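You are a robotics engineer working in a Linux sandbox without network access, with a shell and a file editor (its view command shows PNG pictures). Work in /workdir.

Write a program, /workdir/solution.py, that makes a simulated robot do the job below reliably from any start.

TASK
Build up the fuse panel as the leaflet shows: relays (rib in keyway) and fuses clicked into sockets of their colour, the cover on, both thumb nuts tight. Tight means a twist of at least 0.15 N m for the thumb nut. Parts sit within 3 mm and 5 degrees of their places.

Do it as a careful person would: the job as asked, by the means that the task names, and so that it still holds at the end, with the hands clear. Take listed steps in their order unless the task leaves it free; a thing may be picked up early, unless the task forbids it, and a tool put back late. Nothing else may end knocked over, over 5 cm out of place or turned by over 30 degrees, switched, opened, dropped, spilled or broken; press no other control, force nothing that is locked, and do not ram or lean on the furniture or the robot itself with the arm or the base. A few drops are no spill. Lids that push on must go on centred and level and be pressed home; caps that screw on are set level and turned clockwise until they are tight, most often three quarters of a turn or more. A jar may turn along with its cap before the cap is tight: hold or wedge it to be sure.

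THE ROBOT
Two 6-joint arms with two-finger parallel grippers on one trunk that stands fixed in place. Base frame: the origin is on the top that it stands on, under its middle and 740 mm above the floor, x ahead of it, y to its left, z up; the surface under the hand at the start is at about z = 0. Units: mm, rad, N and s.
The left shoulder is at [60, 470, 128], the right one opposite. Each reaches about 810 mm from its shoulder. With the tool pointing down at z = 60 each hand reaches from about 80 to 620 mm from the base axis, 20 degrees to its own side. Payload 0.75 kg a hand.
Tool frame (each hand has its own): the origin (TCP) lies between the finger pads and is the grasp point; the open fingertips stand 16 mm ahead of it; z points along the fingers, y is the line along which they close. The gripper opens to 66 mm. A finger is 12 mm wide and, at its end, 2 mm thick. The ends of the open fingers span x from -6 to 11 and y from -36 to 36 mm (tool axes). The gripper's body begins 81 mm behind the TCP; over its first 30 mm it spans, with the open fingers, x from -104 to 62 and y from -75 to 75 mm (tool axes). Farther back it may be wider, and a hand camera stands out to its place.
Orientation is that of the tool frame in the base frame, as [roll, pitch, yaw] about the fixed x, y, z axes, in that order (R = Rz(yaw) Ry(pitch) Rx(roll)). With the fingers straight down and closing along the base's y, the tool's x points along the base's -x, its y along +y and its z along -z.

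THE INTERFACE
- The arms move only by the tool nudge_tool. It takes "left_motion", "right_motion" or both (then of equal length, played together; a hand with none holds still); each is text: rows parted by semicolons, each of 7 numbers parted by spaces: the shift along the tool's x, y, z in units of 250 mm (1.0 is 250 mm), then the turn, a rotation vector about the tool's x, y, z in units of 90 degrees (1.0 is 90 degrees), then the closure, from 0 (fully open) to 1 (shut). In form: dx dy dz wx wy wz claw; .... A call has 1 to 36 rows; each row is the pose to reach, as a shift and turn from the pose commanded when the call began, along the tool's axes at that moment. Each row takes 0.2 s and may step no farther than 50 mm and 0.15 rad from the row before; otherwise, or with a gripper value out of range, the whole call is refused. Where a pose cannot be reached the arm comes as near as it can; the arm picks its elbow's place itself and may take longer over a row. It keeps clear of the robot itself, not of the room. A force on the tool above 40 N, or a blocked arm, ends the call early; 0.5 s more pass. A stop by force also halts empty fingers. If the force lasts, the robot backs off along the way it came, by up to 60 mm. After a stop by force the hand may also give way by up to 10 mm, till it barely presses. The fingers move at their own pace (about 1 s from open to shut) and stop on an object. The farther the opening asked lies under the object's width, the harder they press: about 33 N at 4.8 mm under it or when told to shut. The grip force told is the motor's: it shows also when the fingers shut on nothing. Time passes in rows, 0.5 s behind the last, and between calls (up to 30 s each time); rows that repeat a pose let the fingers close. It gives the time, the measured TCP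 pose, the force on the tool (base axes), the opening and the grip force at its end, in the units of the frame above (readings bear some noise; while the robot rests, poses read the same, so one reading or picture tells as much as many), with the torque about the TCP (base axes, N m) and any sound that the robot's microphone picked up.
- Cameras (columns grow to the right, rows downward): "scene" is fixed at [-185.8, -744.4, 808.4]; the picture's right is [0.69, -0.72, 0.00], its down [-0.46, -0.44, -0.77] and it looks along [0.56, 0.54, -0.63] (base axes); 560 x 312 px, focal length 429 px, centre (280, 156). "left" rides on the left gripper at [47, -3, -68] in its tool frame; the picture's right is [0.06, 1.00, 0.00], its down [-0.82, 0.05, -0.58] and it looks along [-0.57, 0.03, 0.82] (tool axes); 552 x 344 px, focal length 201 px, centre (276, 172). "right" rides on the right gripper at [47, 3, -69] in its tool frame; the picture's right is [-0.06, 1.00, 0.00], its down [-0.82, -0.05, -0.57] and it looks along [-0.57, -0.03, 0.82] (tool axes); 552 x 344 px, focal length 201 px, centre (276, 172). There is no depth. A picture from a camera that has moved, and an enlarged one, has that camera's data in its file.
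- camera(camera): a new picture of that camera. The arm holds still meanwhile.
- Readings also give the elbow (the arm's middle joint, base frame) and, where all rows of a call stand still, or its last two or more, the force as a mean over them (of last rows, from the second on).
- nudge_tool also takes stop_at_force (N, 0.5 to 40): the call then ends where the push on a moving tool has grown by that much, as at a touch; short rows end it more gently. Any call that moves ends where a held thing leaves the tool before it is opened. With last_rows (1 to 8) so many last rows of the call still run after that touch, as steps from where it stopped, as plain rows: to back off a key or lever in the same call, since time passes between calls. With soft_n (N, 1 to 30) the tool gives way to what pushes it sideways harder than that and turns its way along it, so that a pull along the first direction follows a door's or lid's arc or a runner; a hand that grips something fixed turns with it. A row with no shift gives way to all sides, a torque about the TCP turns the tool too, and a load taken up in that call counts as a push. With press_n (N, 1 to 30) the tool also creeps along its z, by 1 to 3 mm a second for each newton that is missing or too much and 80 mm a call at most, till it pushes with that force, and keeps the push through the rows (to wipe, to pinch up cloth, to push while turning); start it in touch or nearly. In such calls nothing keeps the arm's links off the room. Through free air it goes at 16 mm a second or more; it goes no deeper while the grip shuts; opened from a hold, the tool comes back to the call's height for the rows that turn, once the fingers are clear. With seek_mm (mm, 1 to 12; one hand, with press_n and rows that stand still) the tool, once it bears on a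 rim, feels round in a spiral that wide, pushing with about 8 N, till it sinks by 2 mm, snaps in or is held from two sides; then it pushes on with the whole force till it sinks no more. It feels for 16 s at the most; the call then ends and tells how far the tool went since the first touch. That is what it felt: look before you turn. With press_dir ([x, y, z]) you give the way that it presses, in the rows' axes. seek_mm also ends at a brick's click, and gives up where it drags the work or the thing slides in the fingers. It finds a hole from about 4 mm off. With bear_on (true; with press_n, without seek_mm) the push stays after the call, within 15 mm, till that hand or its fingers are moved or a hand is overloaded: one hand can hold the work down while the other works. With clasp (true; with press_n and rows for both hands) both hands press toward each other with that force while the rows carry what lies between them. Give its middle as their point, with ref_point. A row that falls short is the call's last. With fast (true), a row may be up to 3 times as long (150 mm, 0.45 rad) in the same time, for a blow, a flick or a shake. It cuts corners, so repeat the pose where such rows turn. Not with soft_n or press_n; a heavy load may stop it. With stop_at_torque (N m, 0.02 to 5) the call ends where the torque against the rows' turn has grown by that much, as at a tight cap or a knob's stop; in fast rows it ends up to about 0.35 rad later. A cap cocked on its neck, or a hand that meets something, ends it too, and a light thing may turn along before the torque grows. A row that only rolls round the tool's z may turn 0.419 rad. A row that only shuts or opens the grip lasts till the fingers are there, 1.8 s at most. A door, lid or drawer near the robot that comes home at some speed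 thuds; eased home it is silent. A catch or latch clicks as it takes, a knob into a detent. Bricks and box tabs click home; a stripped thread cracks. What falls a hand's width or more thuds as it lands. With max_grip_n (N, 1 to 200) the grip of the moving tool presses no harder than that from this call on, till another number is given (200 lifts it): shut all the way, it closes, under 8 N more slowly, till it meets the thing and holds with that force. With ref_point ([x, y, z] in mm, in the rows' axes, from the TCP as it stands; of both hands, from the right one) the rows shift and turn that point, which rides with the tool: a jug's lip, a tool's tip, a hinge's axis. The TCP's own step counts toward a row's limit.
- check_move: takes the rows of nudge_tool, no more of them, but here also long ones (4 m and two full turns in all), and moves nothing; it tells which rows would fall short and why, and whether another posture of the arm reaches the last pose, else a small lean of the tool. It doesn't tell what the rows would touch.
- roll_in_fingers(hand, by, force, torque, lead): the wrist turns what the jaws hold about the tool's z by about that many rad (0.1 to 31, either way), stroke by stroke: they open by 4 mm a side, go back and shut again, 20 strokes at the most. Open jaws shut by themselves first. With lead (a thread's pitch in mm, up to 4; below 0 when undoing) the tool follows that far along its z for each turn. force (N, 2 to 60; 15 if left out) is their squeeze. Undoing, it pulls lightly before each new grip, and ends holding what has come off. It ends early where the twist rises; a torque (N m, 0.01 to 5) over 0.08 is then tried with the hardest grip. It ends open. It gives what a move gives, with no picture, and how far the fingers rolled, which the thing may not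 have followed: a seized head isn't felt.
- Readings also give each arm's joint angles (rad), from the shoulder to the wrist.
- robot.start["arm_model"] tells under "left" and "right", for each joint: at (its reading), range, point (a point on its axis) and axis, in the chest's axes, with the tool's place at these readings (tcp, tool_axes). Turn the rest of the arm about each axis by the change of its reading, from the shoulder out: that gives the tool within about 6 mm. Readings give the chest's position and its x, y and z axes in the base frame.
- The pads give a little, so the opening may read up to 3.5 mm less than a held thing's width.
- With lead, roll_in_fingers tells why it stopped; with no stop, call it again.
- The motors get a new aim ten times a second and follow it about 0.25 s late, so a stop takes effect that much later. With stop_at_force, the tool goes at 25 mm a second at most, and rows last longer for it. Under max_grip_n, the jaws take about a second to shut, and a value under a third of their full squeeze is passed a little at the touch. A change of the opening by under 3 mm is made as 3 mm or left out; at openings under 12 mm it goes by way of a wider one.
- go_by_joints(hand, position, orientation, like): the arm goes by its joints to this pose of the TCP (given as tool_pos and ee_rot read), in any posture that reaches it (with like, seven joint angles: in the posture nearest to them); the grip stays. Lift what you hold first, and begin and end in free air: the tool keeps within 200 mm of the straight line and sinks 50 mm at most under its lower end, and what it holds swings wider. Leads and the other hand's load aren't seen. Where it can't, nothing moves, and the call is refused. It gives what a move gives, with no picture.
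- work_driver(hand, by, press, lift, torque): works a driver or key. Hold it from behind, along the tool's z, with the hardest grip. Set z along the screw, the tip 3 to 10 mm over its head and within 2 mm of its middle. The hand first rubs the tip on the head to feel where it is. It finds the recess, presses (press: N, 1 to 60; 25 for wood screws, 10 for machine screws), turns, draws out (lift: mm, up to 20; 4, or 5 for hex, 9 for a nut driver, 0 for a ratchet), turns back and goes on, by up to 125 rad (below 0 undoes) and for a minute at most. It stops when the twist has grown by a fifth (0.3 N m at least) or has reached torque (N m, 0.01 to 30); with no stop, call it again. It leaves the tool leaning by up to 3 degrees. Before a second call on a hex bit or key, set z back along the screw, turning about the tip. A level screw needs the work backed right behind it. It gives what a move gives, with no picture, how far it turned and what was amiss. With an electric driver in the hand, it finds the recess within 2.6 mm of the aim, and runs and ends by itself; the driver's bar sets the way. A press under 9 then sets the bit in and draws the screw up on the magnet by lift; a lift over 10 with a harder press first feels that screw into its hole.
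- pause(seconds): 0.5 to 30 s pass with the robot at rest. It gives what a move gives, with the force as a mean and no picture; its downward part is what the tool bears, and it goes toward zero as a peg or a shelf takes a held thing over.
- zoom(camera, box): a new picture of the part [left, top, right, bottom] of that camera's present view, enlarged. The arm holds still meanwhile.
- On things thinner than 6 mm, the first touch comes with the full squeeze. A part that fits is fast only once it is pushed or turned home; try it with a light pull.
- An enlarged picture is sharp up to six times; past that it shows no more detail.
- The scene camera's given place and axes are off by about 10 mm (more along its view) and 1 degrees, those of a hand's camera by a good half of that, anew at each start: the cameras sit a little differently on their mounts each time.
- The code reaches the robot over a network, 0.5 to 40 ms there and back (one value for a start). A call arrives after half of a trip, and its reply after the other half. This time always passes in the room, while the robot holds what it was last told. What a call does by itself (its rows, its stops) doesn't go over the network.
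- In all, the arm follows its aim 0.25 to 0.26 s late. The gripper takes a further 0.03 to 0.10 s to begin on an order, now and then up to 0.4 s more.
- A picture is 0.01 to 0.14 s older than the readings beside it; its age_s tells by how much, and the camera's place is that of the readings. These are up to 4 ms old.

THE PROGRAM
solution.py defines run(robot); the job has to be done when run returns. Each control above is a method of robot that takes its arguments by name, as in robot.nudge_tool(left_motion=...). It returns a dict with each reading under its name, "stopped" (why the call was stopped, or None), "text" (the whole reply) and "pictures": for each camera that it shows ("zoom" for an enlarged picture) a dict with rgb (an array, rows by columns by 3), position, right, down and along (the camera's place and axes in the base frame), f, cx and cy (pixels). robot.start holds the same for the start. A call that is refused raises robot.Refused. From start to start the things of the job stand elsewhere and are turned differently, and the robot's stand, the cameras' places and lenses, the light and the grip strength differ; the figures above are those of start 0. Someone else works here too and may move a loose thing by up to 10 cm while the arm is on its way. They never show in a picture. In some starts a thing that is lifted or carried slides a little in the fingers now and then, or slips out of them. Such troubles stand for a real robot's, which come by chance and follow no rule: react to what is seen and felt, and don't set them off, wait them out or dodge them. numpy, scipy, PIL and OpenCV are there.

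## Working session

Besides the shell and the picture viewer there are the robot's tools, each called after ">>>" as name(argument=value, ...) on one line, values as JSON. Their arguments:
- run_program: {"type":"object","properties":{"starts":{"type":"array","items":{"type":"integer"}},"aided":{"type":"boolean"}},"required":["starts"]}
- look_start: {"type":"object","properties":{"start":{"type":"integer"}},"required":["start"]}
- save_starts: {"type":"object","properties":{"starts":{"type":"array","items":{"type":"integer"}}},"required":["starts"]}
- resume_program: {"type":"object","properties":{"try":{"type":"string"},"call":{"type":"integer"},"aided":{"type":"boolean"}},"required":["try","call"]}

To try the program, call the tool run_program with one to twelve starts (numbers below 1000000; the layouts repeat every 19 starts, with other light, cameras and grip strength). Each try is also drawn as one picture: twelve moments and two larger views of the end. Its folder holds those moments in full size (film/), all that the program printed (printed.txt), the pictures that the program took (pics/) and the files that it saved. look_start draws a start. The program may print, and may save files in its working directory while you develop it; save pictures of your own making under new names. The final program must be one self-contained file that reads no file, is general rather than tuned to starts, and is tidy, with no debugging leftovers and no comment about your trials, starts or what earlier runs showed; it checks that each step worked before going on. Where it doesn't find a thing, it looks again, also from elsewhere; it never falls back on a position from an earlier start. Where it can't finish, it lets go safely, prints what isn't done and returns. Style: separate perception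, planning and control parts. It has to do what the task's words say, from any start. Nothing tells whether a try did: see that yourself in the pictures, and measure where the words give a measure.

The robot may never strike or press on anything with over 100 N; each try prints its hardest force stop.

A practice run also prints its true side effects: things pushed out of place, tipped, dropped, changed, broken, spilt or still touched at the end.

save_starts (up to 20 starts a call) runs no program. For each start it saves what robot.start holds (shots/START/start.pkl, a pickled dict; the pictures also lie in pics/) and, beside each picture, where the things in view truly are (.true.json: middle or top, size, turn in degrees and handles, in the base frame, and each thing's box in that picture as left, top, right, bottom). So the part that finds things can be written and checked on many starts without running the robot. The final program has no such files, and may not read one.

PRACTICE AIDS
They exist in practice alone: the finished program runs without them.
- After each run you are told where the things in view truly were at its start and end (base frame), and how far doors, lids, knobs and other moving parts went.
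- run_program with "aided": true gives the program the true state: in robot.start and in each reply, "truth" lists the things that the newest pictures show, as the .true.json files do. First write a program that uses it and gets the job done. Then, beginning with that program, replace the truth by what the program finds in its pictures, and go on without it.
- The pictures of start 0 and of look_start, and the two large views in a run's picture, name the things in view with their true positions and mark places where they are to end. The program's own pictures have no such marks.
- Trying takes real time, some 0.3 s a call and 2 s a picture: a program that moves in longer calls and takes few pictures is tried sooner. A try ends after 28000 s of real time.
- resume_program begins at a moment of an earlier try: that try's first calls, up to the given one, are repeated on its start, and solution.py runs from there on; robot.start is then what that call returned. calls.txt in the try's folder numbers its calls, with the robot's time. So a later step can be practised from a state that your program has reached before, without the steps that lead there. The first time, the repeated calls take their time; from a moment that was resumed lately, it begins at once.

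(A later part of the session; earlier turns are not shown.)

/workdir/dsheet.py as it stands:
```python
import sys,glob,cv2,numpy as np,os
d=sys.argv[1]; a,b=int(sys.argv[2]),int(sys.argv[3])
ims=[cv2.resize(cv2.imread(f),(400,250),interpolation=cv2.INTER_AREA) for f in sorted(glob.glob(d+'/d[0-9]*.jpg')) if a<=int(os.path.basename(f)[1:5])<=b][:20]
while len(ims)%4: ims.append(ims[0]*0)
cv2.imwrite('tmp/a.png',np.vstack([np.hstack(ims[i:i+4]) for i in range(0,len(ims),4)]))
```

View /workdir/tmp/a.png

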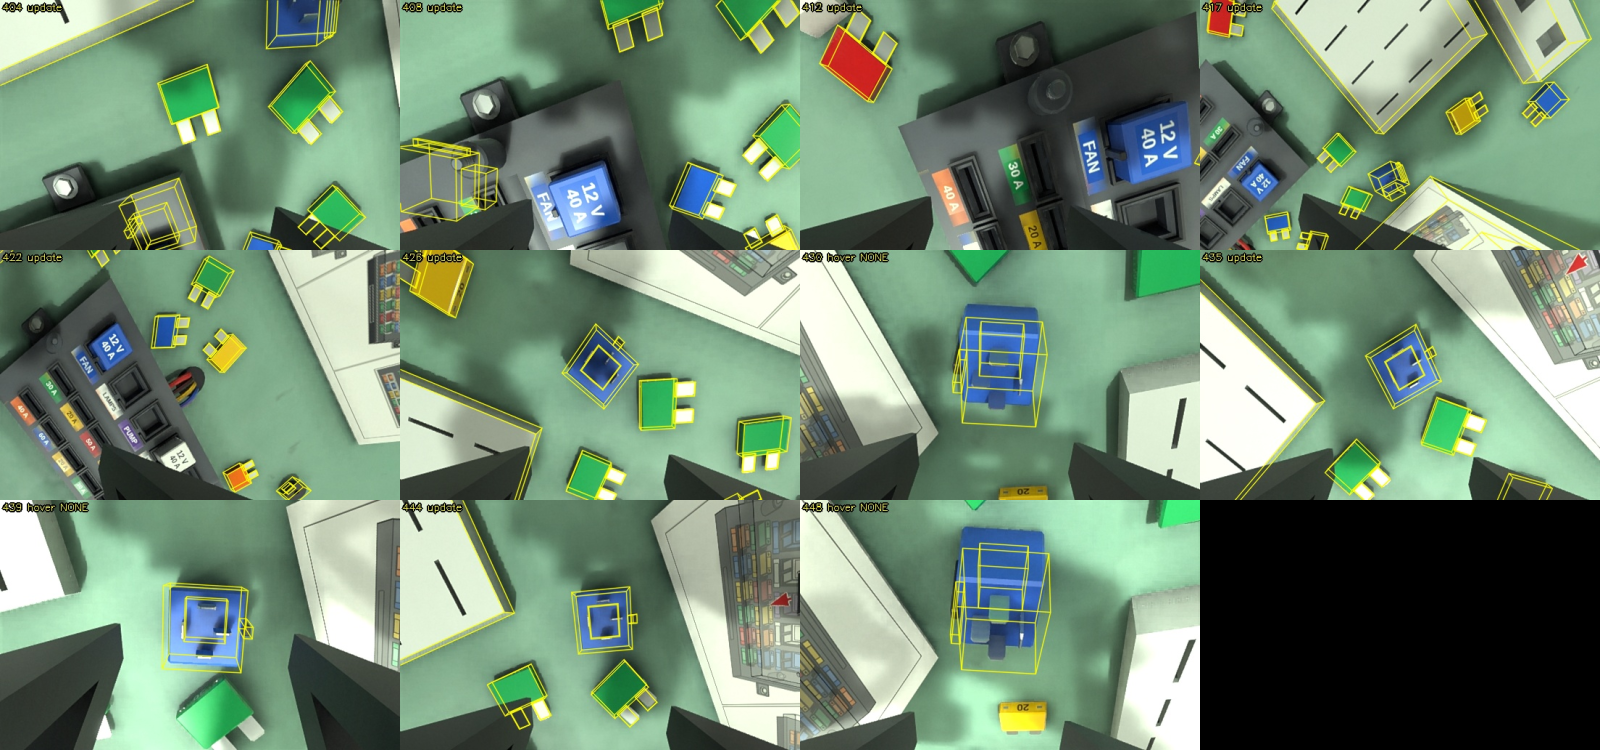

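```bash
cd /workdir; sed -n 262,330p runs/048_start190/log.txt | cut -c1-200; python3 dsheet.py runs/048_start190 715 905
```

```text
712   update 1.9s ['yef 0.91 [184 -68   5]'] missing ['white relay']
717   update 5.5s ['yef 0.88 [183 -68   4]', 'yef 0.87 [431 126   5]', 'grf 0.82 [368 117   4]', 'dat 0.78 [ 65 -87  10]', 'orf 0.76 [ 405 -108    4]'] missing ['white relay']
722   update 6.4s ['yef 0.82 [184 -67   4]', 'dat 0.78 [ 243 -233   10]', 'grf 0.76 [170 296   4]', 'pur 0.75 [181  31  14]', 'blf 0.73 [272 120   5]'] missing ['white relay']
727   update 4.6s ['yef 0.84 [431 127   4]', 'grf 0.80 [369 117   5]', 'yef 0.78 [184 -68   4]', 'pur 0.71 [182  30  14]', 'yef 0.65 [172  87   4]'] missing ['white relay']
727 == advance sim 1054 wall 890
731   update 2.0s ['yef 0.89 [172  88   4]', 'pur 0.62 [182  31  14]', 'yef 0.51 [183 -68   4]'] missing ['white relay']
731 == advance sim 1061 wall 897
731  take purple relay [182.  31.  14.] right cost 0.6 open 45 tilt 20 -> [ 130. -140.   14.]
735   hover 0.34 dz 0.0 [-0.7  0.  -2.4] [0.3 1.3 0.1]
737    settle x1 [-0.2 -0.2 -1.2] F [ 0.3 -0.4  1.2]
744    settle x6 [0.2 0.4 0.8] F [ 1.  -1.2 -1.9]
745    shut 29.8
746   width 29.8
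750    settle x1 [-0.1  0.6  1.2] F [ 0.7 -0.5  4.2]
753 == advance sim 1094 wall 921
753  take purple relay [ 130. -140.   14.] right cost 0.7 open 45 tilt 49 -> purple relay in row 1, place 3 from the right
757   hover 0.50 dz 0.0 [-1.1  0.   7.3] [ 0.   0.2 -0.2]
759    settle x1 [-0.6  1.2  0.1] F [-0.2  1.3  1.6]
763    settle x3 [ 0.1  0.4 -0.3] F [-1.   2.4 -1.4]
764    shut 26.9
765   TROUBLE the fingers missed the purple relay [ 122.72 -138.89   14.  ]
766 == advance sim 1112 wall 931
770   update 1.0s ['yef 0.83 [184 -69   5]', 'pur 0.71 [ 126 -140   24]'] missing ['white relay']
775   update 6.0s ['yef 0.89 [183 -69   5]', 'pur 0.75 [ 127 -141   23]', 'orf 0.73 [403  -7   4]', 'dat 0.68 [ 243 -233   10]', 'dat 0.58 [ 65 -87  10]'] missing ['white relay']
780   update 11.8s ['yef 0.90 [183 -68   5]', 'orf 0.80 [402  -6   4]', 'pur 0.76 [ 127 -140   23]', 'ref 0.73 [ 70 -12   4]', 'grf 0.69 [369 117   5]', 'dat 0.65 [ 65 -87  10]', 'yef 0.45 [432 126   
785   update 6.3s ['yef 0.89 [183 -69   5]', 'pur 0.79 [ 127 -139   23]', 'ref 0.74 [ 71 -12   4]', 'grf 0.69 [369 116   4]', 'dat 0.64 [ 65 -87  10]'] missing ['white relay', 'blue fuse']
785 == advance sim 1138 wall 971
789   update 1.6s ['dat 0.65 [ 65 -87  10]', 'pur 0.59 [ 128 -141   14]'] missing ['white relay', 'blue fuse']
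789 == advance sim 1147 wall 978
789  take purple relay [ 128. -141.   14.] right cost 0.8 open 45 tilt 0 -> [ 130. -180.   14.]
793   hover 0.50 dz 0.0 [ 0.  -0.  -0.9] [-0.   0.2 -0.1]
796    settle x2 [-0.5 -0.5 -0.8] F [-0.3  2.7 -0.2]
800    settle x3 [-0.3 -0.3  0.2] F [-0.3  0.1 -2. ]
801    shut 29.8
802   width 29.8
806    settle x1 [0.  0.2 0.2] F [0.4 0.9 1. ]
809 == advance sim 1172 wall 994
809  take purple relay [ 130. -180.   14.] left cost 0.8 open 45 tilt 43 -> purple relay in row 1, place 3 from the right
815   hover NONE
815   TROUBLE the purple relay does not lie as expected [ 130. -180.   14.]
816 == advance sim 1188 wall 1002
822   update 1.0s ['pur 0.72 [ 129 -178   24]'] missing ['white relay', 'blue fuse']
827   update 3.4s ['yef 0.87 [184 -69   5]', 'pur 0.78 [ 129 -179   23]', 'dat 0.74 [ 243 -233   10]', 'dat 0.57 [ 65 -87  10]'] missing ['white relay', 'blue fuse']
832   update 11.2s ['yef 0.87 [184 -69   4]', 'pur 0.78 [ 129 -179   23]', 'orf 0.66 [403  -8   4]', 'dat 0.59 [ 65 -87  10]', 'grf 0.56 [368 116   4]', 'yef 0.52 [432 125   4]'] missing ['white relay
837   update 9.6s ['yef 0.89 [184 -69   5]', 'pur 0.78 [ 129 -179   23]', 'orf 0.62 [403  -8   4]', 'dat 0.57 [ 65 -88  10]', 'grf 0.56 [368 116   4]'] missing ['white relay', 'blue fuse']
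837 == advance sim 1218 wall 1043
841   update 0.7s ['pur 0.59 [ 128 -179   14]'] missing ['white relay', 'blue fuse']
841 == advance sim 1226 wall 1047
841  take purple relay [ 128. -179.   14.] right cost 1.0 open 45 tilt 43 -> purple relay in row 1, place 3 from the right
845   hover 0.65 dz 0.0 [ 0.7  0.  -1. ] [-0.3 -0.2  0.2]
847    settle x1 [ 0.4  0.4 -0. ] F [-0.8  0.5  1.8]
849    settle x1 [-0.4  0.3 -0.1] F [-0.6  0.5  1.9]
850    shut 26.9
851   TROUBLE the fingers missed the purple relay [ 129.63 -179.37   14.02]
852 == advance sim 1238 wall 1053
856   update 0.7s ['pur 0.58 [ 130 -179   14]'] missing ['white relay', 'blue fuse']
861   update 2.5s ['yef 0.88 [183 -68   5]', 'pur 0.77 [ 130 -180   23]', 'dat 0.73 [ 243 -233   10]', 'dat 0.59 [ 65 -87  10]'] missing ['white relay', 'blue fuse']
866   update 7.9s ['yef 0.88 [183 -68   5]', 'pur 0.78 [ 130 -181   23]', 'orf 0.71 [403  -7   4]', 'dat 0.58 [ 65 -87  10]', 'grf 0.56 [368 116   4]', 'yef 0.48 [432 126   4]'] missing ['white relay'
871   update 10.4s ['yef 0.87 [184 -68   5]', 'pur 0.77 [ 130 -180   23]', 'orf 0.65 [403  -7   4]', 'dat 0.56 [ 65 -87  10]', 'grf 0.56 [368 117   4]'] missing ['white relay', 'blue fuse']
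871 == advance sim 1260 wall 1087
875   update 1.8s ['pur 0.71 [ 130 -181   24]'] missing ['white relay', 'blue fuse']
875 == advance sim 1268 wall 1093
875  take purple relay [ 130. -181.   24.] right cost 0.4 open 42 tilt 0 -> purple relay in row 1, place 3 from the right
879   hover NONE
879   TROUBLE the purple relay does not lie as expected [ 130.48 -180.63   23.5 ]
880 == advance sim 1275 wall 1098
884   update 1.5s ['pur 0.70 [ 131 -182   24]'] missing ['white relay', 'blue fuse']
889   update 1.5s ['yef 0.84 [183 -69   5]', 'pur 0.77 [ 131 -181   23]', 'ref 0.74 [ 70 -13   4]', 'dac 0.69 [ 344 -479   47]', 'dat 0.57 [ 65 -88  10]'] missing ['white relay', 'blue fuse']
894   update 4.4s ['yef 0.88 [184 -68   5]', 'pur 0.78 [ 130 -180   23]', 'orf 0.71 [403  -7   4]', 'yef 0.65 [431 126   4]', 'dat 0.59 [ 65 -87  10]', 'grf 0.57 [368 116   4]'] missing ['white relay'
```

View /workdir/tmp/a.png

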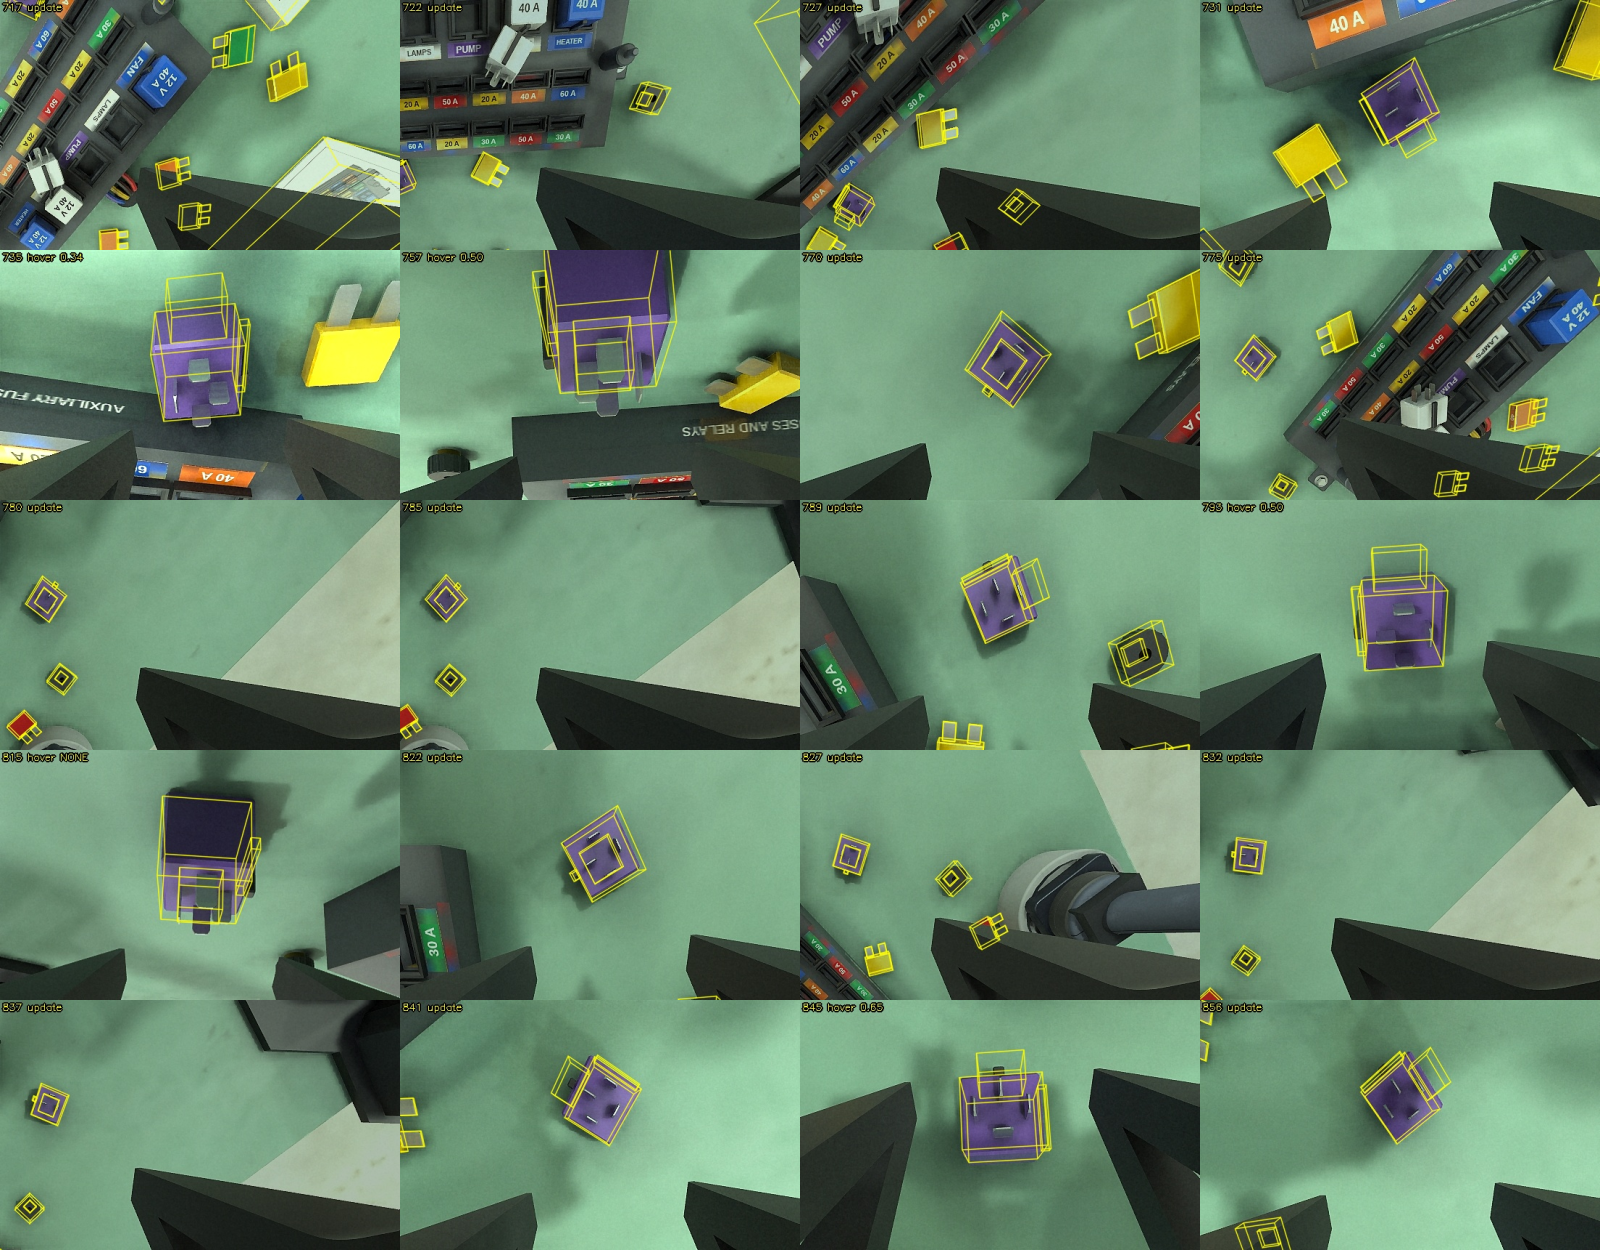

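```bash
cd /workdir; sed -n 172,245p runs/048_start194/log.txt | cut -c1-200; python3 dsheet.py runs/048_start194 531 690
```

```text
530   DROP white relay [326.  14. 104.] 0.0
531   TROUBLE the white relay slipped from the fingers [325.65  13.85 104.08]
532 == advance sim 708 wall 613
537   update 1.0s ['whr 0.47 [325 -64  51]'] missing ['white relay', 'yellow fuse']
542   update 7.0s ['blf 0.87 [609 202   5]', 'orf 0.83 [422 -37   5]', 'ref 0.81 [418 152   4]', 'grf 0.71 [499 178   4]', 'blf 0.69 [ 418 -106    4]', 'yef 0.68 [390 284   5]', 'whr 0.48 [ 218 -157  
547   update 3.9s ['blf 0.92 [ 418 -106    4]', 'orf 0.80 [121 244   4]', 'orf 0.79 [422 -37   4]', 'ref 0.78 [ 391 -170    4]', 'whr 0.47 [325 -64  51]'] missing ['yellow fuse', 'dark thumb nut']
552   update 4.4s ['blf 0.87 [609 202   5]', 'ref 0.80 [418 152   4]', 'orf 0.79 [422 -37   4]', 'yef 0.78 [445 214   5]', 'grf 0.75 [500 179   4]', 'yef 0.61 [162 -45   4]', 'yef 0.60 [391 285   5]',
552 == advance sim 745 wall 651
556   update 3.0s ['orf 0.81 [423 -37   4]', 'whr 0.47 [325 -64  51]'] missing ['white relay']
556 == advance sim 752 wall 658
556  take white relay [325. -64.  51.] right cost 1.1 open 45 tilt 38 -> [410.  60.  14.]
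560   hover NONE
560   TROUBLE the white relay does not lie as expected [325.43 -64.25  51.  ]
561 == advance sim 766 wall 668
565   update 2.3s ['blf 0.90 [ 418 -106    4]', 'orf 0.85 [422 -37   4]'] missing ['white relay']
570   update 3.1s ['orf 0.89 [422 -37   5]', 'blf 0.88 [ 418 -106    4]', 'dat 0.79 [ 141 -174   10]', 'ref 0.75 [ 392 -172    4]', 'grf 0.73 [500 179   4]', 'dat 0.54 [ 148 -217   10]'] missing ['whi
575   update 4.3s ['orf 0.87 [422 -37   4]', 'ref 0.85 [417 152   4]', 'grf 0.81 [500 178   4]', 'yef 0.78 [445 214   4]', 'yef 0.76 [390 284   4]', 'dat 0.76 [ 141 -174   10]', 'dat 0.61 [ 147 -217  
580   update 4.4s ['orf 0.89 [422 -37   4]', 'ref 0.84 [418 152   4]', 'grf 0.81 [500 179   4]', 'yef 0.80 [446 214   4]', 'dat 0.77 [ 142 -174   10]', 'dat 0.57 [ 148 -216   10]', 'whr 0.46 [535 131 
580 == advance sim 791 wall 698
587   update 1.4s ['grf 0.86 [500 179   4]', 'blf 0.81 [609 200   4]', 'ref 0.81 [418 153   4]', 'whr 0.46 [535 131  14]'] missing ['white relay']
587 == advance sim 808 wall 708
587   TROUBLE the white relay cannot be reached [534.93 130.81  14.  ]
588 == advance sim 839 wall 770
592   update 0.9s ['grf 0.85 [500 180   4]', 'ref 0.76 [418 153   4]', 'whr 0.46 [535 131  14]'] missing ['white relay']
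597   update 3.7s ['yef 0.90 [445 215   4]', 'blf 0.89 [610 201   4]', 'ref 0.88 [417 154   4]', 'yef 0.87 [391 285   5]', 'grf 0.85 [500 180   4]', 'grf 0.79 [332 404   5]', 'whr 0.46 [535 131  14]']
602   update 7.6s ['blf 0.90 [611 201   4]', 'yef 0.86 [446 215   5]', 'orf 0.85 [422 -35   5]', 'grf 0.84 [500 180   4]', 'blf 0.82 [ 418 -103    4]', 'ref 0.80 [417 153   4]', 'yef 0.62 [161 -45   4
607   update 6.7s ['blf 0.89 [611 201   4]', 'yef 0.89 [445 215   4]', 'grf 0.85 [499 180   4]', 'orf 0.84 [422 -35   5]', 'ref 0.82 [417 154   4]', 'yef 0.62 [161 -45   4]', 'whr 0.48 [141   9  14]',
607 == advance sim 863 wall 802
611   update 1.4s ['yef 0.92 [161 -47   4]', 'whr 0.88 [144   9  14]', 'grf 0.87 [143  91   4]'] missing []
611 == advance sim 874 wall 809
611  take white relay [144.   9.  14.] left cost 0.5 open 45 tilt 0 -> [410.  60.  14.]
615   hover 0.83 dz 0.0 [-1.1 -0.   0.4] [-0.   0.   0.2]
617    settle x1 [-0.2  0.2 -0.4] F [0.2 0.5 1.3]
622    settle x4 [0.4 0.2 0.5] F [-0.6  1.3 -1. ]
623    shut 29.8
624   width 29.8
629    settle x1 [ 0.  -0.1 -1.2] F [-0.6  0.5 -0.7]
632 == advance sim 909 wall 834
632  take white relay [410.  60.  14.] left cost 0.7 open 45 tilt 49 -> white relay in row 1, place 2 from the right
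636   hover NONE
636   TROUBLE the white relay does not lie as expected [410.  60.  14.]
637 == advance sim 919 wall 840
641   update 2.3s ['ref 0.88 [418 151   4]', 'whr 0.84 [410  60  14]', 'orf 0.80 [422 -37   5]'] missing []
641 == advance sim 924 wall 845
641  take white relay [410.  60.  14.] left cost 0.9 open 45 tilt 43 -> white relay in row 1, place 4 from the right
646   hover 0.77 dz -0.0 [-0.7  0.   0.1] [-0.1  0.2  0.1]
648    settle x1 [ 0.2 -0.2 -0.8] F [-1.9  1.6  0.4]
654    settle x5 [ 0.3  0.5 -0.6] F [ 0.9 -0.4 -0.6]
655    shut 29.8
656   width 29.8
664   hand 0.53 [ 0.1  1.8 -0.4] [0. 0. 0.]
665   labels 114 0.45 [0.  0.1 0.4] [-0.1  0.  -0.1]
668    settle x2 [0.3 0.3 0.2] F [ 0.1 -0.4 -1.3]
670    press 9 z 71.7 moved [-1.1 -0.2 -1. ] F [ 2.8 -4.1  4.6] w 29.8
671    press 16 z 70.7 moved [-1.   0.  -3.2] F [ 2.3 -4.  11.6] w 29.8
672    press 0 z 67.4 moved [-0.   0.3 -0.2] F [-1.2  1.1 -0.5] w 29.8
672   push_in True [ 1.  -0.5  4. ] [-0.5  0.3 -0.2] z0 63.1
674   FITTED white relay in row 1, place 4 from the right False
674 == advance sim 968 wall 878
675    shut 0.0
683    settle x3 [0.5 0.5 0.8] F [2.2 3.3 0.1]
685    press 12 z 80.0 moved [ 0.1  0.2 -0.1] F [ 0.   0.1 10.4] w 0.0
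686    press 21 z 79.9 moved [ 0.2  0.2 -0.9] F [ 2.   2.7 18.2] w 0.0
687    heard snap nudge_tool
687    press 28 z 78.9 moved [ 0.7 -0.2 -4.1] F [ 3.1  5.  23.4] w 0.0
688    press 0 z 74.8 moved [ 0.6 -0.8  0.4] F [0.9 1.7 0. ] w 0.0
688   click True right lean 0.0 off [ 1.3 -1.1 -6.3]
689 == advance sim 993 wall 894
689   TROUBLE the white relay cannot be reached [534.93 130.81  14.  ]
690 == advance sim 1024 wall 965
696   update 1.7s ['ref 0.83 [418 153   4]', 'blf 0.78 [610 201   4]', 'grf 0.77 [499 179   4]', 'whr 0.46 [535 131  14]'] missing []
696 == advance sim 1034 wall 972
696   TROUBLE the white relay cannot be reached [534.93 130.81  14.  ]
697 == advance sim 1066 wall 1048
```

View /workdir/tmp/a.png

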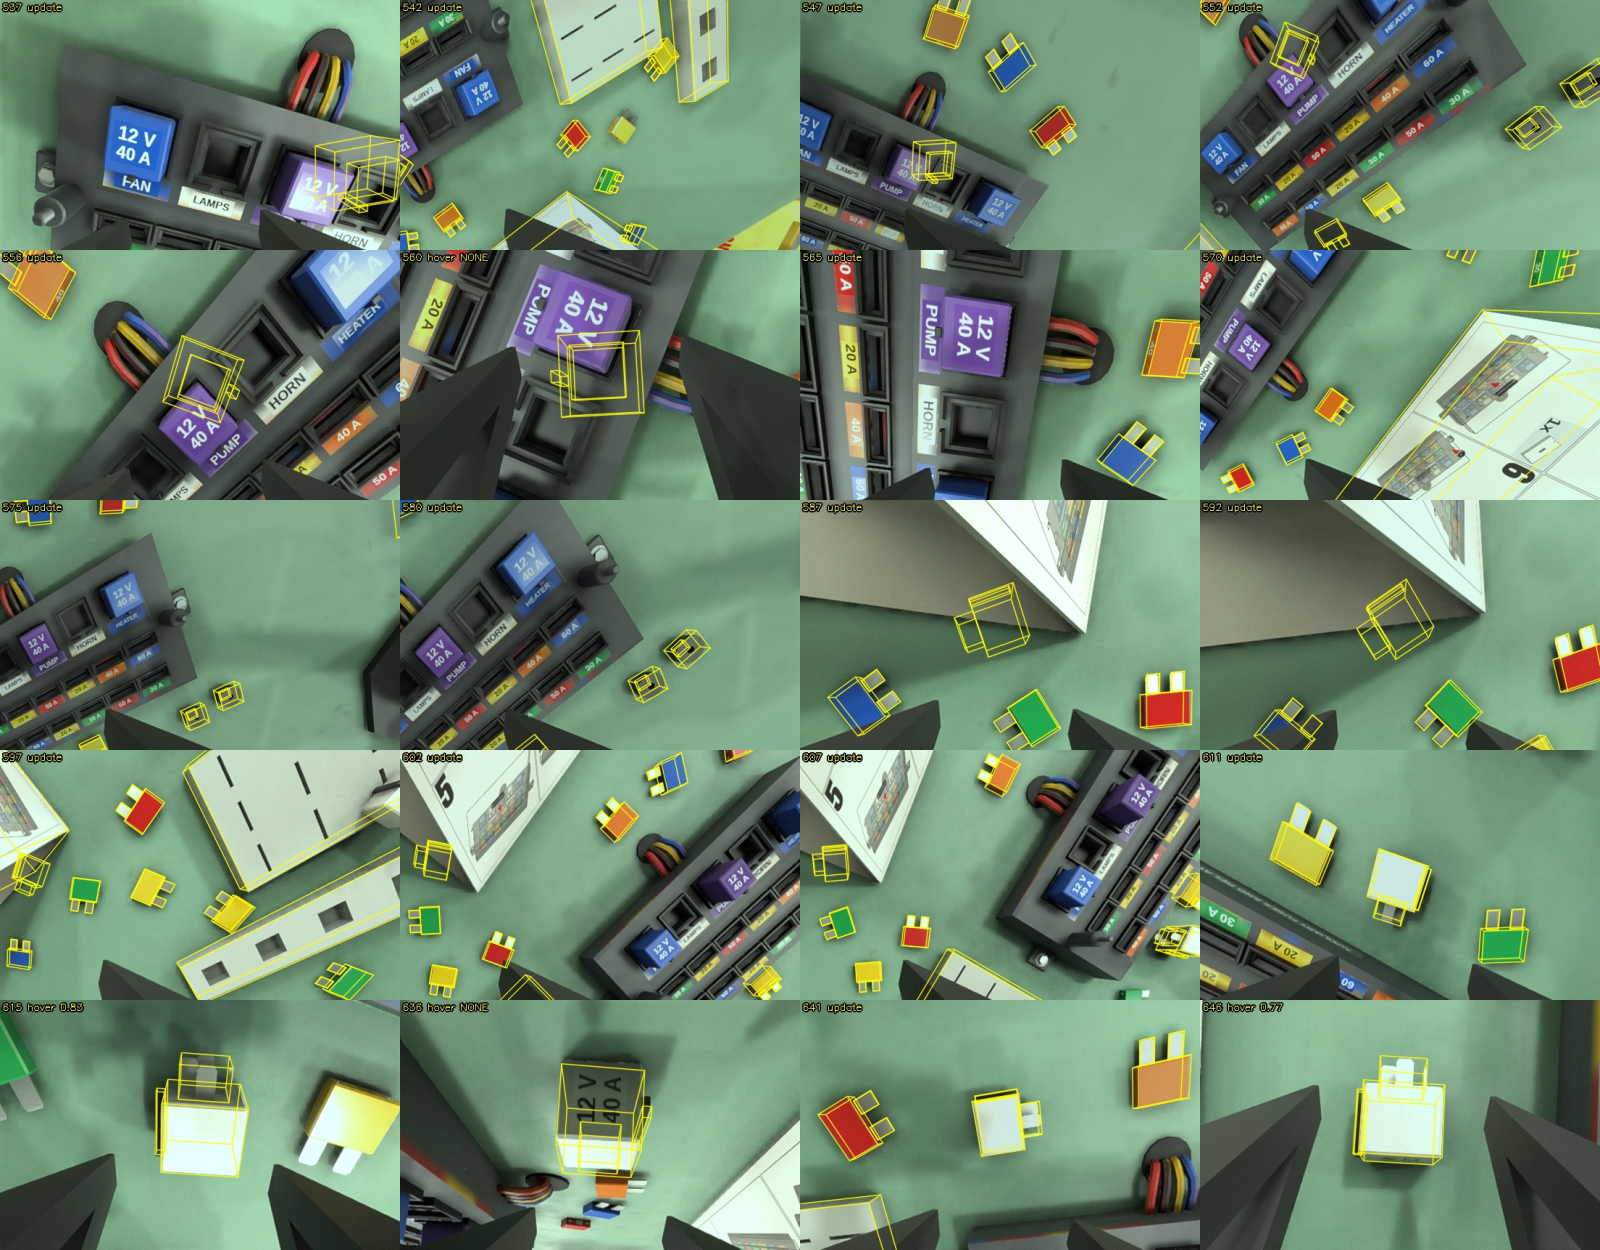

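```bash
cd /workdir; for f in runs/0[3-4]*/log.txt; do case $f in *048*) continue;; esac; if ! grep -q DROP $f; then grep -H -B6 "slipped from" $f | grep -E " take |slipped" | cut -c1-170; fi; done; grep -l slipped runs/04[2-5]*/printed.txt
```

```text
runs/033_start12/log.txt-516  take purple relay [310. -53.  50.] left cost 0.4 open 45 tilt 15 -> purple relay in row 1, place 3 from the right
runs/033_start12/log.txt:529   TROUBLE the purple relay slipped from the fingers [306.84 -49.78 106.87]
runs/036_start70/log.txt:1164   TROUBLE the blue fuse slipped from the fingers [134.76  91.71 162.46]
runs/036_start74/log.txt:1289   TROUBLE the dark cover slipped from the fingers [ 360.57 -468.81  305.46]
runs/036_start75/log.txt:1183   TROUBLE the orange fuse slipped from the fingers [562.48 243.54 172.54]
runs/036_start88/log.txt:1095   TROUBLE the yellow fuse slipped from the fingers [517.89 213.44 395.24]
runs/037_start72/log.txt:199   TROUBLE the green fuse slipped from the fingers [287.71 153.38 105.42]
runs/038_start72/log.txt:197   TROUBLE the green fuse slipped from the fingers [257.38 145.94  71.83]
runs/039_start72/log.txt:197   TROUBLE the green fuse slipped from the fingers [262.04 138.91  59.1 ]
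runs/039_start72/log.txt:227   TROUBLE the green fuse slipped from the fingers [257.15 136.72  57.44]
runs/039_start72/log.txt:251   TROUBLE the green fuse slipped from the fingers [259.55 135.5   60.08]
runs/039_start72/log.txt:279   TROUBLE the green fuse slipped from the fingers [260.7  133.98  62.11]
runs/039_start72/log.txt:306   TROUBLE the green fuse slipped from the fingers [257.18 131.03  62.1 ]
runs/039_start72/log.txt:335   TROUBLE the green fuse slipped from the fingers [260.04 136.19  66.14]
runs/040_start72/log.txt:196   TROUBLE the green fuse slipped from the fingers [260.5  143.08  62.7 ]
runs/040_start72/log.txt:225   TROUBLE the green fuse slipped from the fingers [256.67 140.83  65.21]
runs/040_start72/log.txt:257   TROUBLE the green fuse slipped from the fingers [235.81 152.89  59.81]
runs/042_start105/printed.txt
runs/042_start110/printed.txt
runs/045_start121/printed.txt
runs/045_start129/printed.txt
```

```bash
cd /workdir; grep -n -E "DROP|TROUBLE" runs/048_start193/log.txt | sed -n 24,70p | cut -c1-130; python3 dsheet.py runs/048_start193 290 380; cp tmp/a.png tmp/a1.png
```

```text
302:728   TROUBLE the blue relay does not lie as expected [247.47 -13.65  51.01]
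308:737   TROUBLE the blue relay does not lie as expected [247.98 -12.67  52.51]
314:746   TROUBLE the blue relay does not lie as expected [246.02 -13.93  51.  ]
320:755   TROUBLE the blue relay does not lie as expected [246.36 -14.31  51.  ]
326:764   TROUBLE the blue relay does not lie as expected [246.37 -14.25  51.  ]
340:790   TROUBLE the blue relay does not lie as expected [ 430. -260.   14.]
346:799   TROUBLE the rib of the blue relay is on another side
377:851   TROUBLE the fingers missed the white relay [ 376.53 -171.03   17.2 ]
391:882   TROUBLE the white relay does not lie as expected [110.  60.  14.]
400:897   TROUBLE the fingers missed the white relay [108.88  60.25  16.84]
409:915   TROUBLE the fingers missed the white relay [109.63  61.41  14.  ]
415:924   TROUBLE the white relay does not lie as expected [110.64  63.18  14.  ]
421:933   TROUBLE the rib of the white relay is on another side
469:1030   DROP yellow fuse [216. 179.  98.] 0.0
470:1031   TROUBLE the yellow fuse slipped from the fingers [216.37 179.07  97.99]
508:1105   DROP green fuse [187. 197.  89.] 0.0
509:1106   TROUBLE the green fuse slipped from the fingers [187.13 196.72  88.8 ]
607:1293   DROP blue fuse [144. -83.  69.] 0.0
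608:1294   TROUBLE the blue fuse slipped from the fingers [144.5  -83.01  68.7 ]
696:1469   DROP green fuse [227. -63. 143.] 0.0
697:1470   TROUBLE the green fuse slipped from the fingers [227.26 -62.87 142.81]
752:1586   DROP orange fuse [102. -81.  87.] 0.0
753:1587   TROUBLE the orange fuse slipped from the fingers [102.24 -81.38  87.46]
823:1734   TROUBLE the green fuse in row 3, place 3 from the right did not click
837:1749   TROUBLE the green fuse in row 3, place 3 from the right did not click
839:1750   TROUBLE the green fuse in row 3, place 3 from the right has to be put in again
868:1800   TROUBLE the green fuse in row 3, place 3 from the right did not click
882:1814   TROUBLE the green fuse in row 3, place 3 from the right did not click
884:1815   TROUBLE the green fuse in row 3, place 3 from the right has to be put in again
913:1859   TROUBLE the green fuse in row 3, place 3 from the right did not click
927:1874   TROUBLE the green fuse in row 3, place 3 from the right did not click
929:1875   TROUBLE the green fuse in row 3, place 3 from the right has to be put in again
958:1926   TROUBLE the green fuse in row 3, place 3 from the right did not click
972:1941   TROUBLE the green fuse in row 3, place 3 from the right did not click
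974:1942   TROUBLE the green fuse in row 3, place 3 from the right has to be put in again
1003:1990   TROUBLE the green fuse in row 3, place 3 from the right did not click
1017:2006   TROUBLE the green fuse in row 3, place 3 from the right did not click
1019:2007   TROUBLE the green fuse in row 3, place 3 from the right has to be put in again
1062:2096   DROP yellow fuse [201. -27. 104.] 0.0
1063:2097   TROUBLE the yellow fuse slipped from the fingers [201.59 -27.17 103.99]
1146:2260   TROUBLE the green fuse does not lie as expected [256.67 -22.93  43.  ]
```

View /workdir/tmp/a1.png

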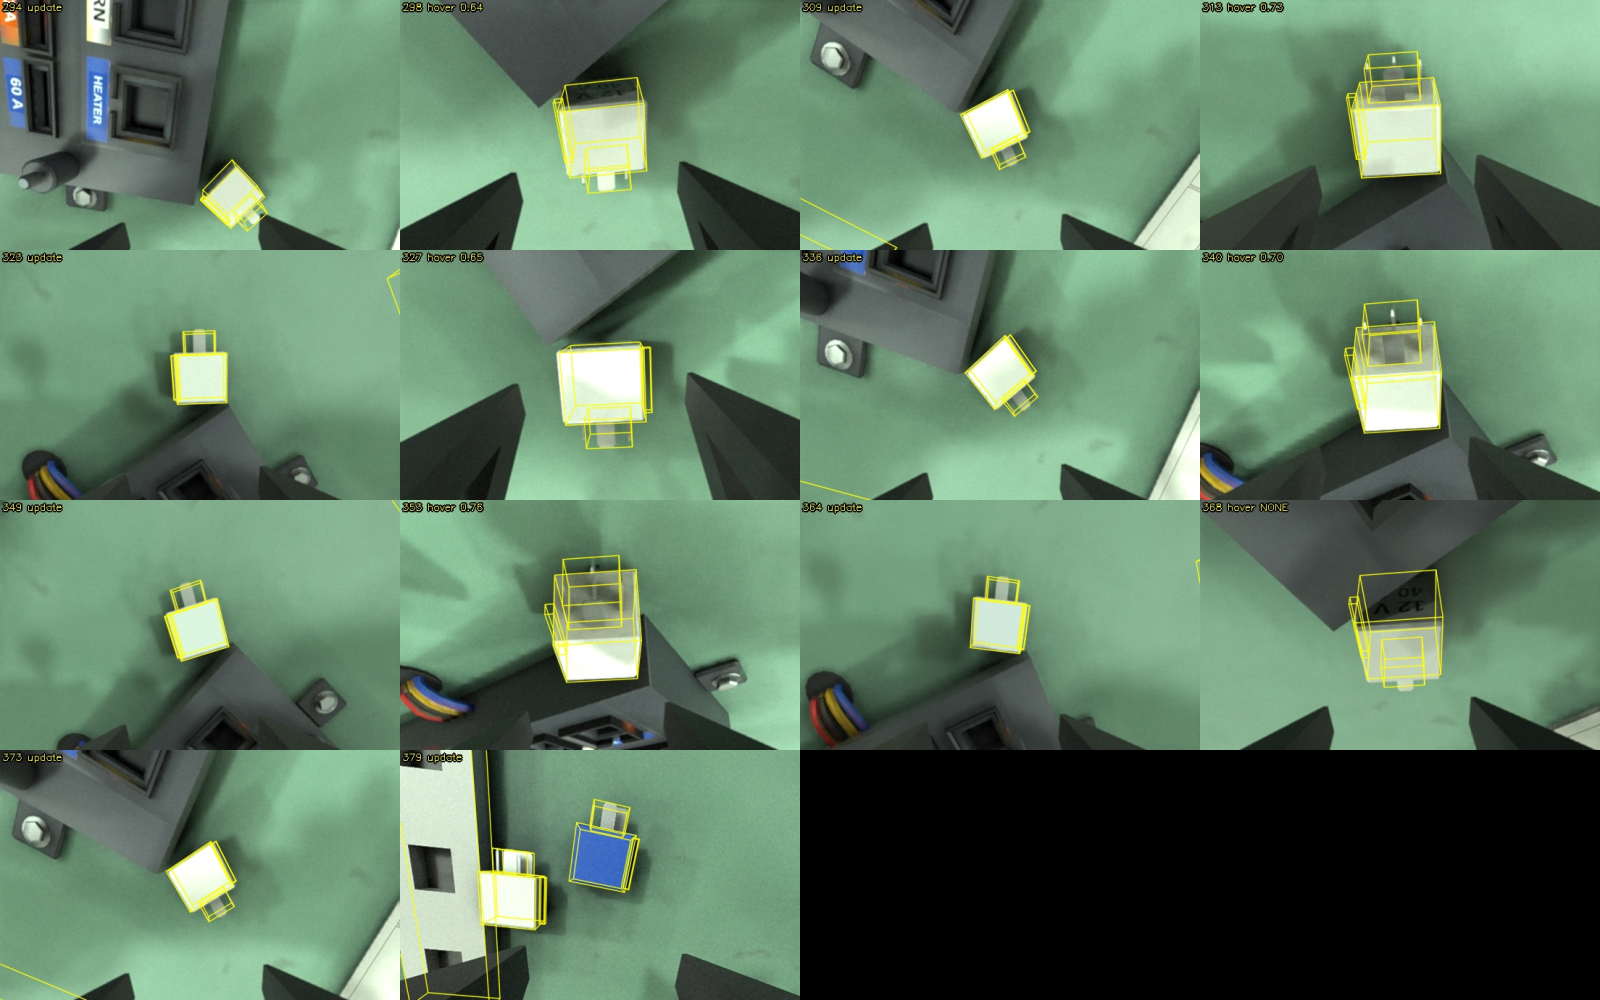

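```bash
cd /workdir; sed -n 792,872p runs/048_start193/log.txt | cut -c1-170; python3 dsheet.py runs/048_start193 1690 1800; cp tmp/a.png tmp/a1.png
```

```text
1671    shut 27.9
1672   width 27.9
1676    settle x1 [0.3 0.2 0.2] F [ 0.6 -0.4  0.6]
1679 == advance sim 2385 wall 1920
1679  take green fuse [130. 120.   4.] left cost 0.9 open 43 tilt 49 -> green fuse in row 3, place 3 from the right
1683   hover 0.75 dz -0.5 [ 0.5  0.5 -1.4] [-0.1 -0.5 -0. ]
1684    settle x0 [ 0.  -0.6  0.5] F [-0.4 -0.4  0.6]
1693    settle x8 [-0.7 -1.4  0.4] F [-1.9  2.6  4.9]
1694    shut 27.9
1695   width 27.9
1703   hand 0.77 [-0.6 -0.4 -0.1] [0.  0.6 0. ]
1704   labels 225 0.85 [-0. -0. -0.] [-0.1  0.   0. ]
1711    settle x6 [-0.2  0.5 -0.5] F [ 0.1 -3.8 -1.8]
1713    press 9 z 67.4 moved [ 0.2 -0.4 -0.8] F [ 0.7 -0.2  5.5] w 27.9
1714    press 16 z 66.6 moved [-0.1 -0.1 -3.6] F [ 0.9 -0.9 10.9] w 27.9
1715    press 0 z 63.0 moved [ 0.1  0.1 -0.1] F [-0.3  0.7 -0.3] w 27.9
1715   push_in True [ 0.  -0.1  5.5] [ 0.   0.2 -0.2] z0 57.3
1717   FITTED green fuse in row 3, place 3 from the right False
1717 == advance sim 2424 wall 1955
1718    shut 0.0
1725    settle x2 [ 0.4 -0.3 -1.1] F [ 0.4  0.3 -0.9]
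1727    press 12 z 75.8 moved [ 0.5 -0.5 -0.1] F [ 0.9  0.7 12.5] w 0.0
1728    press 21 z 75.8 moved [ 0.7 -0.6 -0.5] F [ 1.4  2.9 20.5] w 0.0
1729    press 28 z 75.3 moved [-0.7 -0.4 -0.6] F [ 1.1  2.1 30.4] w 0.0
1730    press 33 z 74.7 moved [-0.7 -0.4 -0. ] F [ 0.7  2.  33.6] w 0.0
1731    STOP nudge_tool stopped in row 2 (right hand): the force on the tool passed its limit at 41 N (the readings are from after the stop); the commanded pose is now th
1731    press 37 z 74.6 moved [-1.2 -0.9 -0.1] F [ 0.2 -0.1  0.2] w 0.0
1732    STOP nudge_tool stopped in row 12 (right hand): the force on the tool passed its limit at 44 N (the readings are from after the stop); the commanded pose is now t
1732    press 41 z 74.5 moved [-0.8 -0.5 -0.3] F [-0.1 -0.8  1.1] w 0.0
1733    press 0 z 74.2 moved [-0.  -0.1  0.2] F [-0.4 -1.2 -0.6] w 0.0
1733   click False right lean 0.0 off [-0.8 -0.6 -3.1]
1734   TROUBLE the green fuse in row 3, place 3 from the right did not click
1735 == advance sim 2452 wall 1976
1736    shut 0.0
1740    settle x1 [-0.3 -0.2 -0.3] F [-0.5 -0.3  0.9]
1742    press 12 z 74.8 moved [-0.   0.5 -0.5] F [ 1.   1.  11.7] w 0.0
1743    press 21 z 74.3 moved [0.1 0.5 0. ] F [ 1.1  3.9 21.6] w 0.0
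1744    press 28 z 74.4 moved [-0.   0.2 -0.3] F [ 0.4  3.6 31. ] w 0.0
1745    press 33 z 74.0 moved [0.1 0.3 0. ] F [ 1.1  2.1 39.1] w 0.0
1746    STOP nudge_tool stopped in row 2 (right hand): the force on the tool passed its limit at 43 N (the readings are from after the stop); the commanded pose is now th
1746    press 37 z 74.1 moved [-0.   0.3  0.5] F [-0.7 -1.6  1.1] w 0.0
1747    STOP nudge_tool stopped in row 12 (right hand): the force on the tool passed its limit at 44 N (the readings are from after the stop); the commanded pose is now t
1747    press 41 z 74.5 moved [-0.1  0.   0.1] F [-1.  -0.4  0.8] w 0.0
1748    press 0 z 74.6 moved [-0.  -0.1  0. ] F [ 0.2 -1.1 -0.3] w 0.0
1748   click False right lean 0.0 off [-0.2 -0.1 -2.8]
1749   TROUBLE the green fuse in row 3, place 3 from the right did not click
1750 == advance sim 2470 wall 1991
1750   TROUBLE the green fuse in row 3, place 3 from the right has to be put in again
1751 == advance sim 2472 wall 1993
1751  take green fuse [229. -68.  48.] left cost 0.4 open 23 tilt 15 -> green fuse in row 3, place 3 from the right
1757   hover 0.65 dz 0.0 [1.3 0.6 0. ] [0.  0.1 0.2]
1758    settle x0 [0.3 0.3 0.2] F [ 0.  -1.9  1.4]
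1760    settle x1 [-0.   0.2 -0.2] F [ 0.2 -1.   3.1]
1761    shut 7.9
1762   width 7.9
1770   hand 0.67 [-0.3  1.1  1.8] [-3.6  0.   0. ]
1771   labels 93 0.68 [-0.2  0.2 -0.1] [0. 0. 0.]
1777    settle x5 [ 0.1 -0.2  0. ] F [-1.8  5.1 -0.3]
1779    press 9 z 71.6 moved [-0.1  0.7 -1.1] F [ 1.1 -3.9  4.3] w 7.9
1780    press 16 z 70.6 moved [ 0.3  1.6 -3.1] F [ 1.3 -5.7 10.6] w 7.9
1781    press 0 z 67.5 moved [-0.6 -0.2  0. ] F [ 0.  -2.7  1.1] w 7.9
1781   push_in True [ 0.3 -1.6  6. ] [-0.6 -0.1 -0.2] z0 61.5
1783   FITTED green fuse in row 3, place 3 from the right False
1783 == advance sim 2508 wall 2024
1784    shut 0.0
1791    settle x2 [ 0.8 -0.  -0.6] F [ 0.  -1.  -0.9]
1793    press 12 z 76.7 moved [-0.  -1.2 -0.8] F [-1.  -2.8 10.4] w 0.1
1794    press 21 z 75.9 moved [ 0.5 -2.1 -0.9] F [-0.3 -3.6 21. ] w 0.3
1795    press 28 z 74.9 moved [ 0.2 -1.9 -0.1] F [-1.  -1.2 25.6] w 0.0
1796    press 33 z 74.8 moved [-0.3 -2.2 -0.3] F [-0.4 -2.1 35.9] w 0.0
1797    STOP nudge_tool stopped in row 2 (right hand): the force on the tool passed its limit at 41 N (the readings are from after the stop); the commanded pose is now th
1797    press 37 z 74.6 moved [-0.5 -2.2  0. ] F [-0.7 -1.7  0.9] w 0.0
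1798    STOP nudge_tool stopped in row 12 (right hand): the force on the tool passed its limit at 45 N (the readings are from after the stop); the commanded pose is now t
1798    press 41 z 74.6 moved [-0.3 -2.4 -0.3] F [-1.1 -0.7 -0.8] w 0.0
1799    press 0 z 74.3 moved [-0.1 -0.2  0.1] F [-0.9 -1.2 -0.9] w 0.0
1799   click False right lean 0.0 off [-0.4 -2.6 -3.2]
1800   TROUBLE the green fuse in row 3, place 3 from the right did not click
1801 == advance sim 2535 wall 2044
1802    shut 0.0
1805    settle x0 [ 0.5 -0.2  0.5] F [0.9 0.5 0.8]
1807    press 12 z 74.5 moved [ 0.6 -0.3 -0. ] F [ 0.3  0.5 12.4] w 0.0
```

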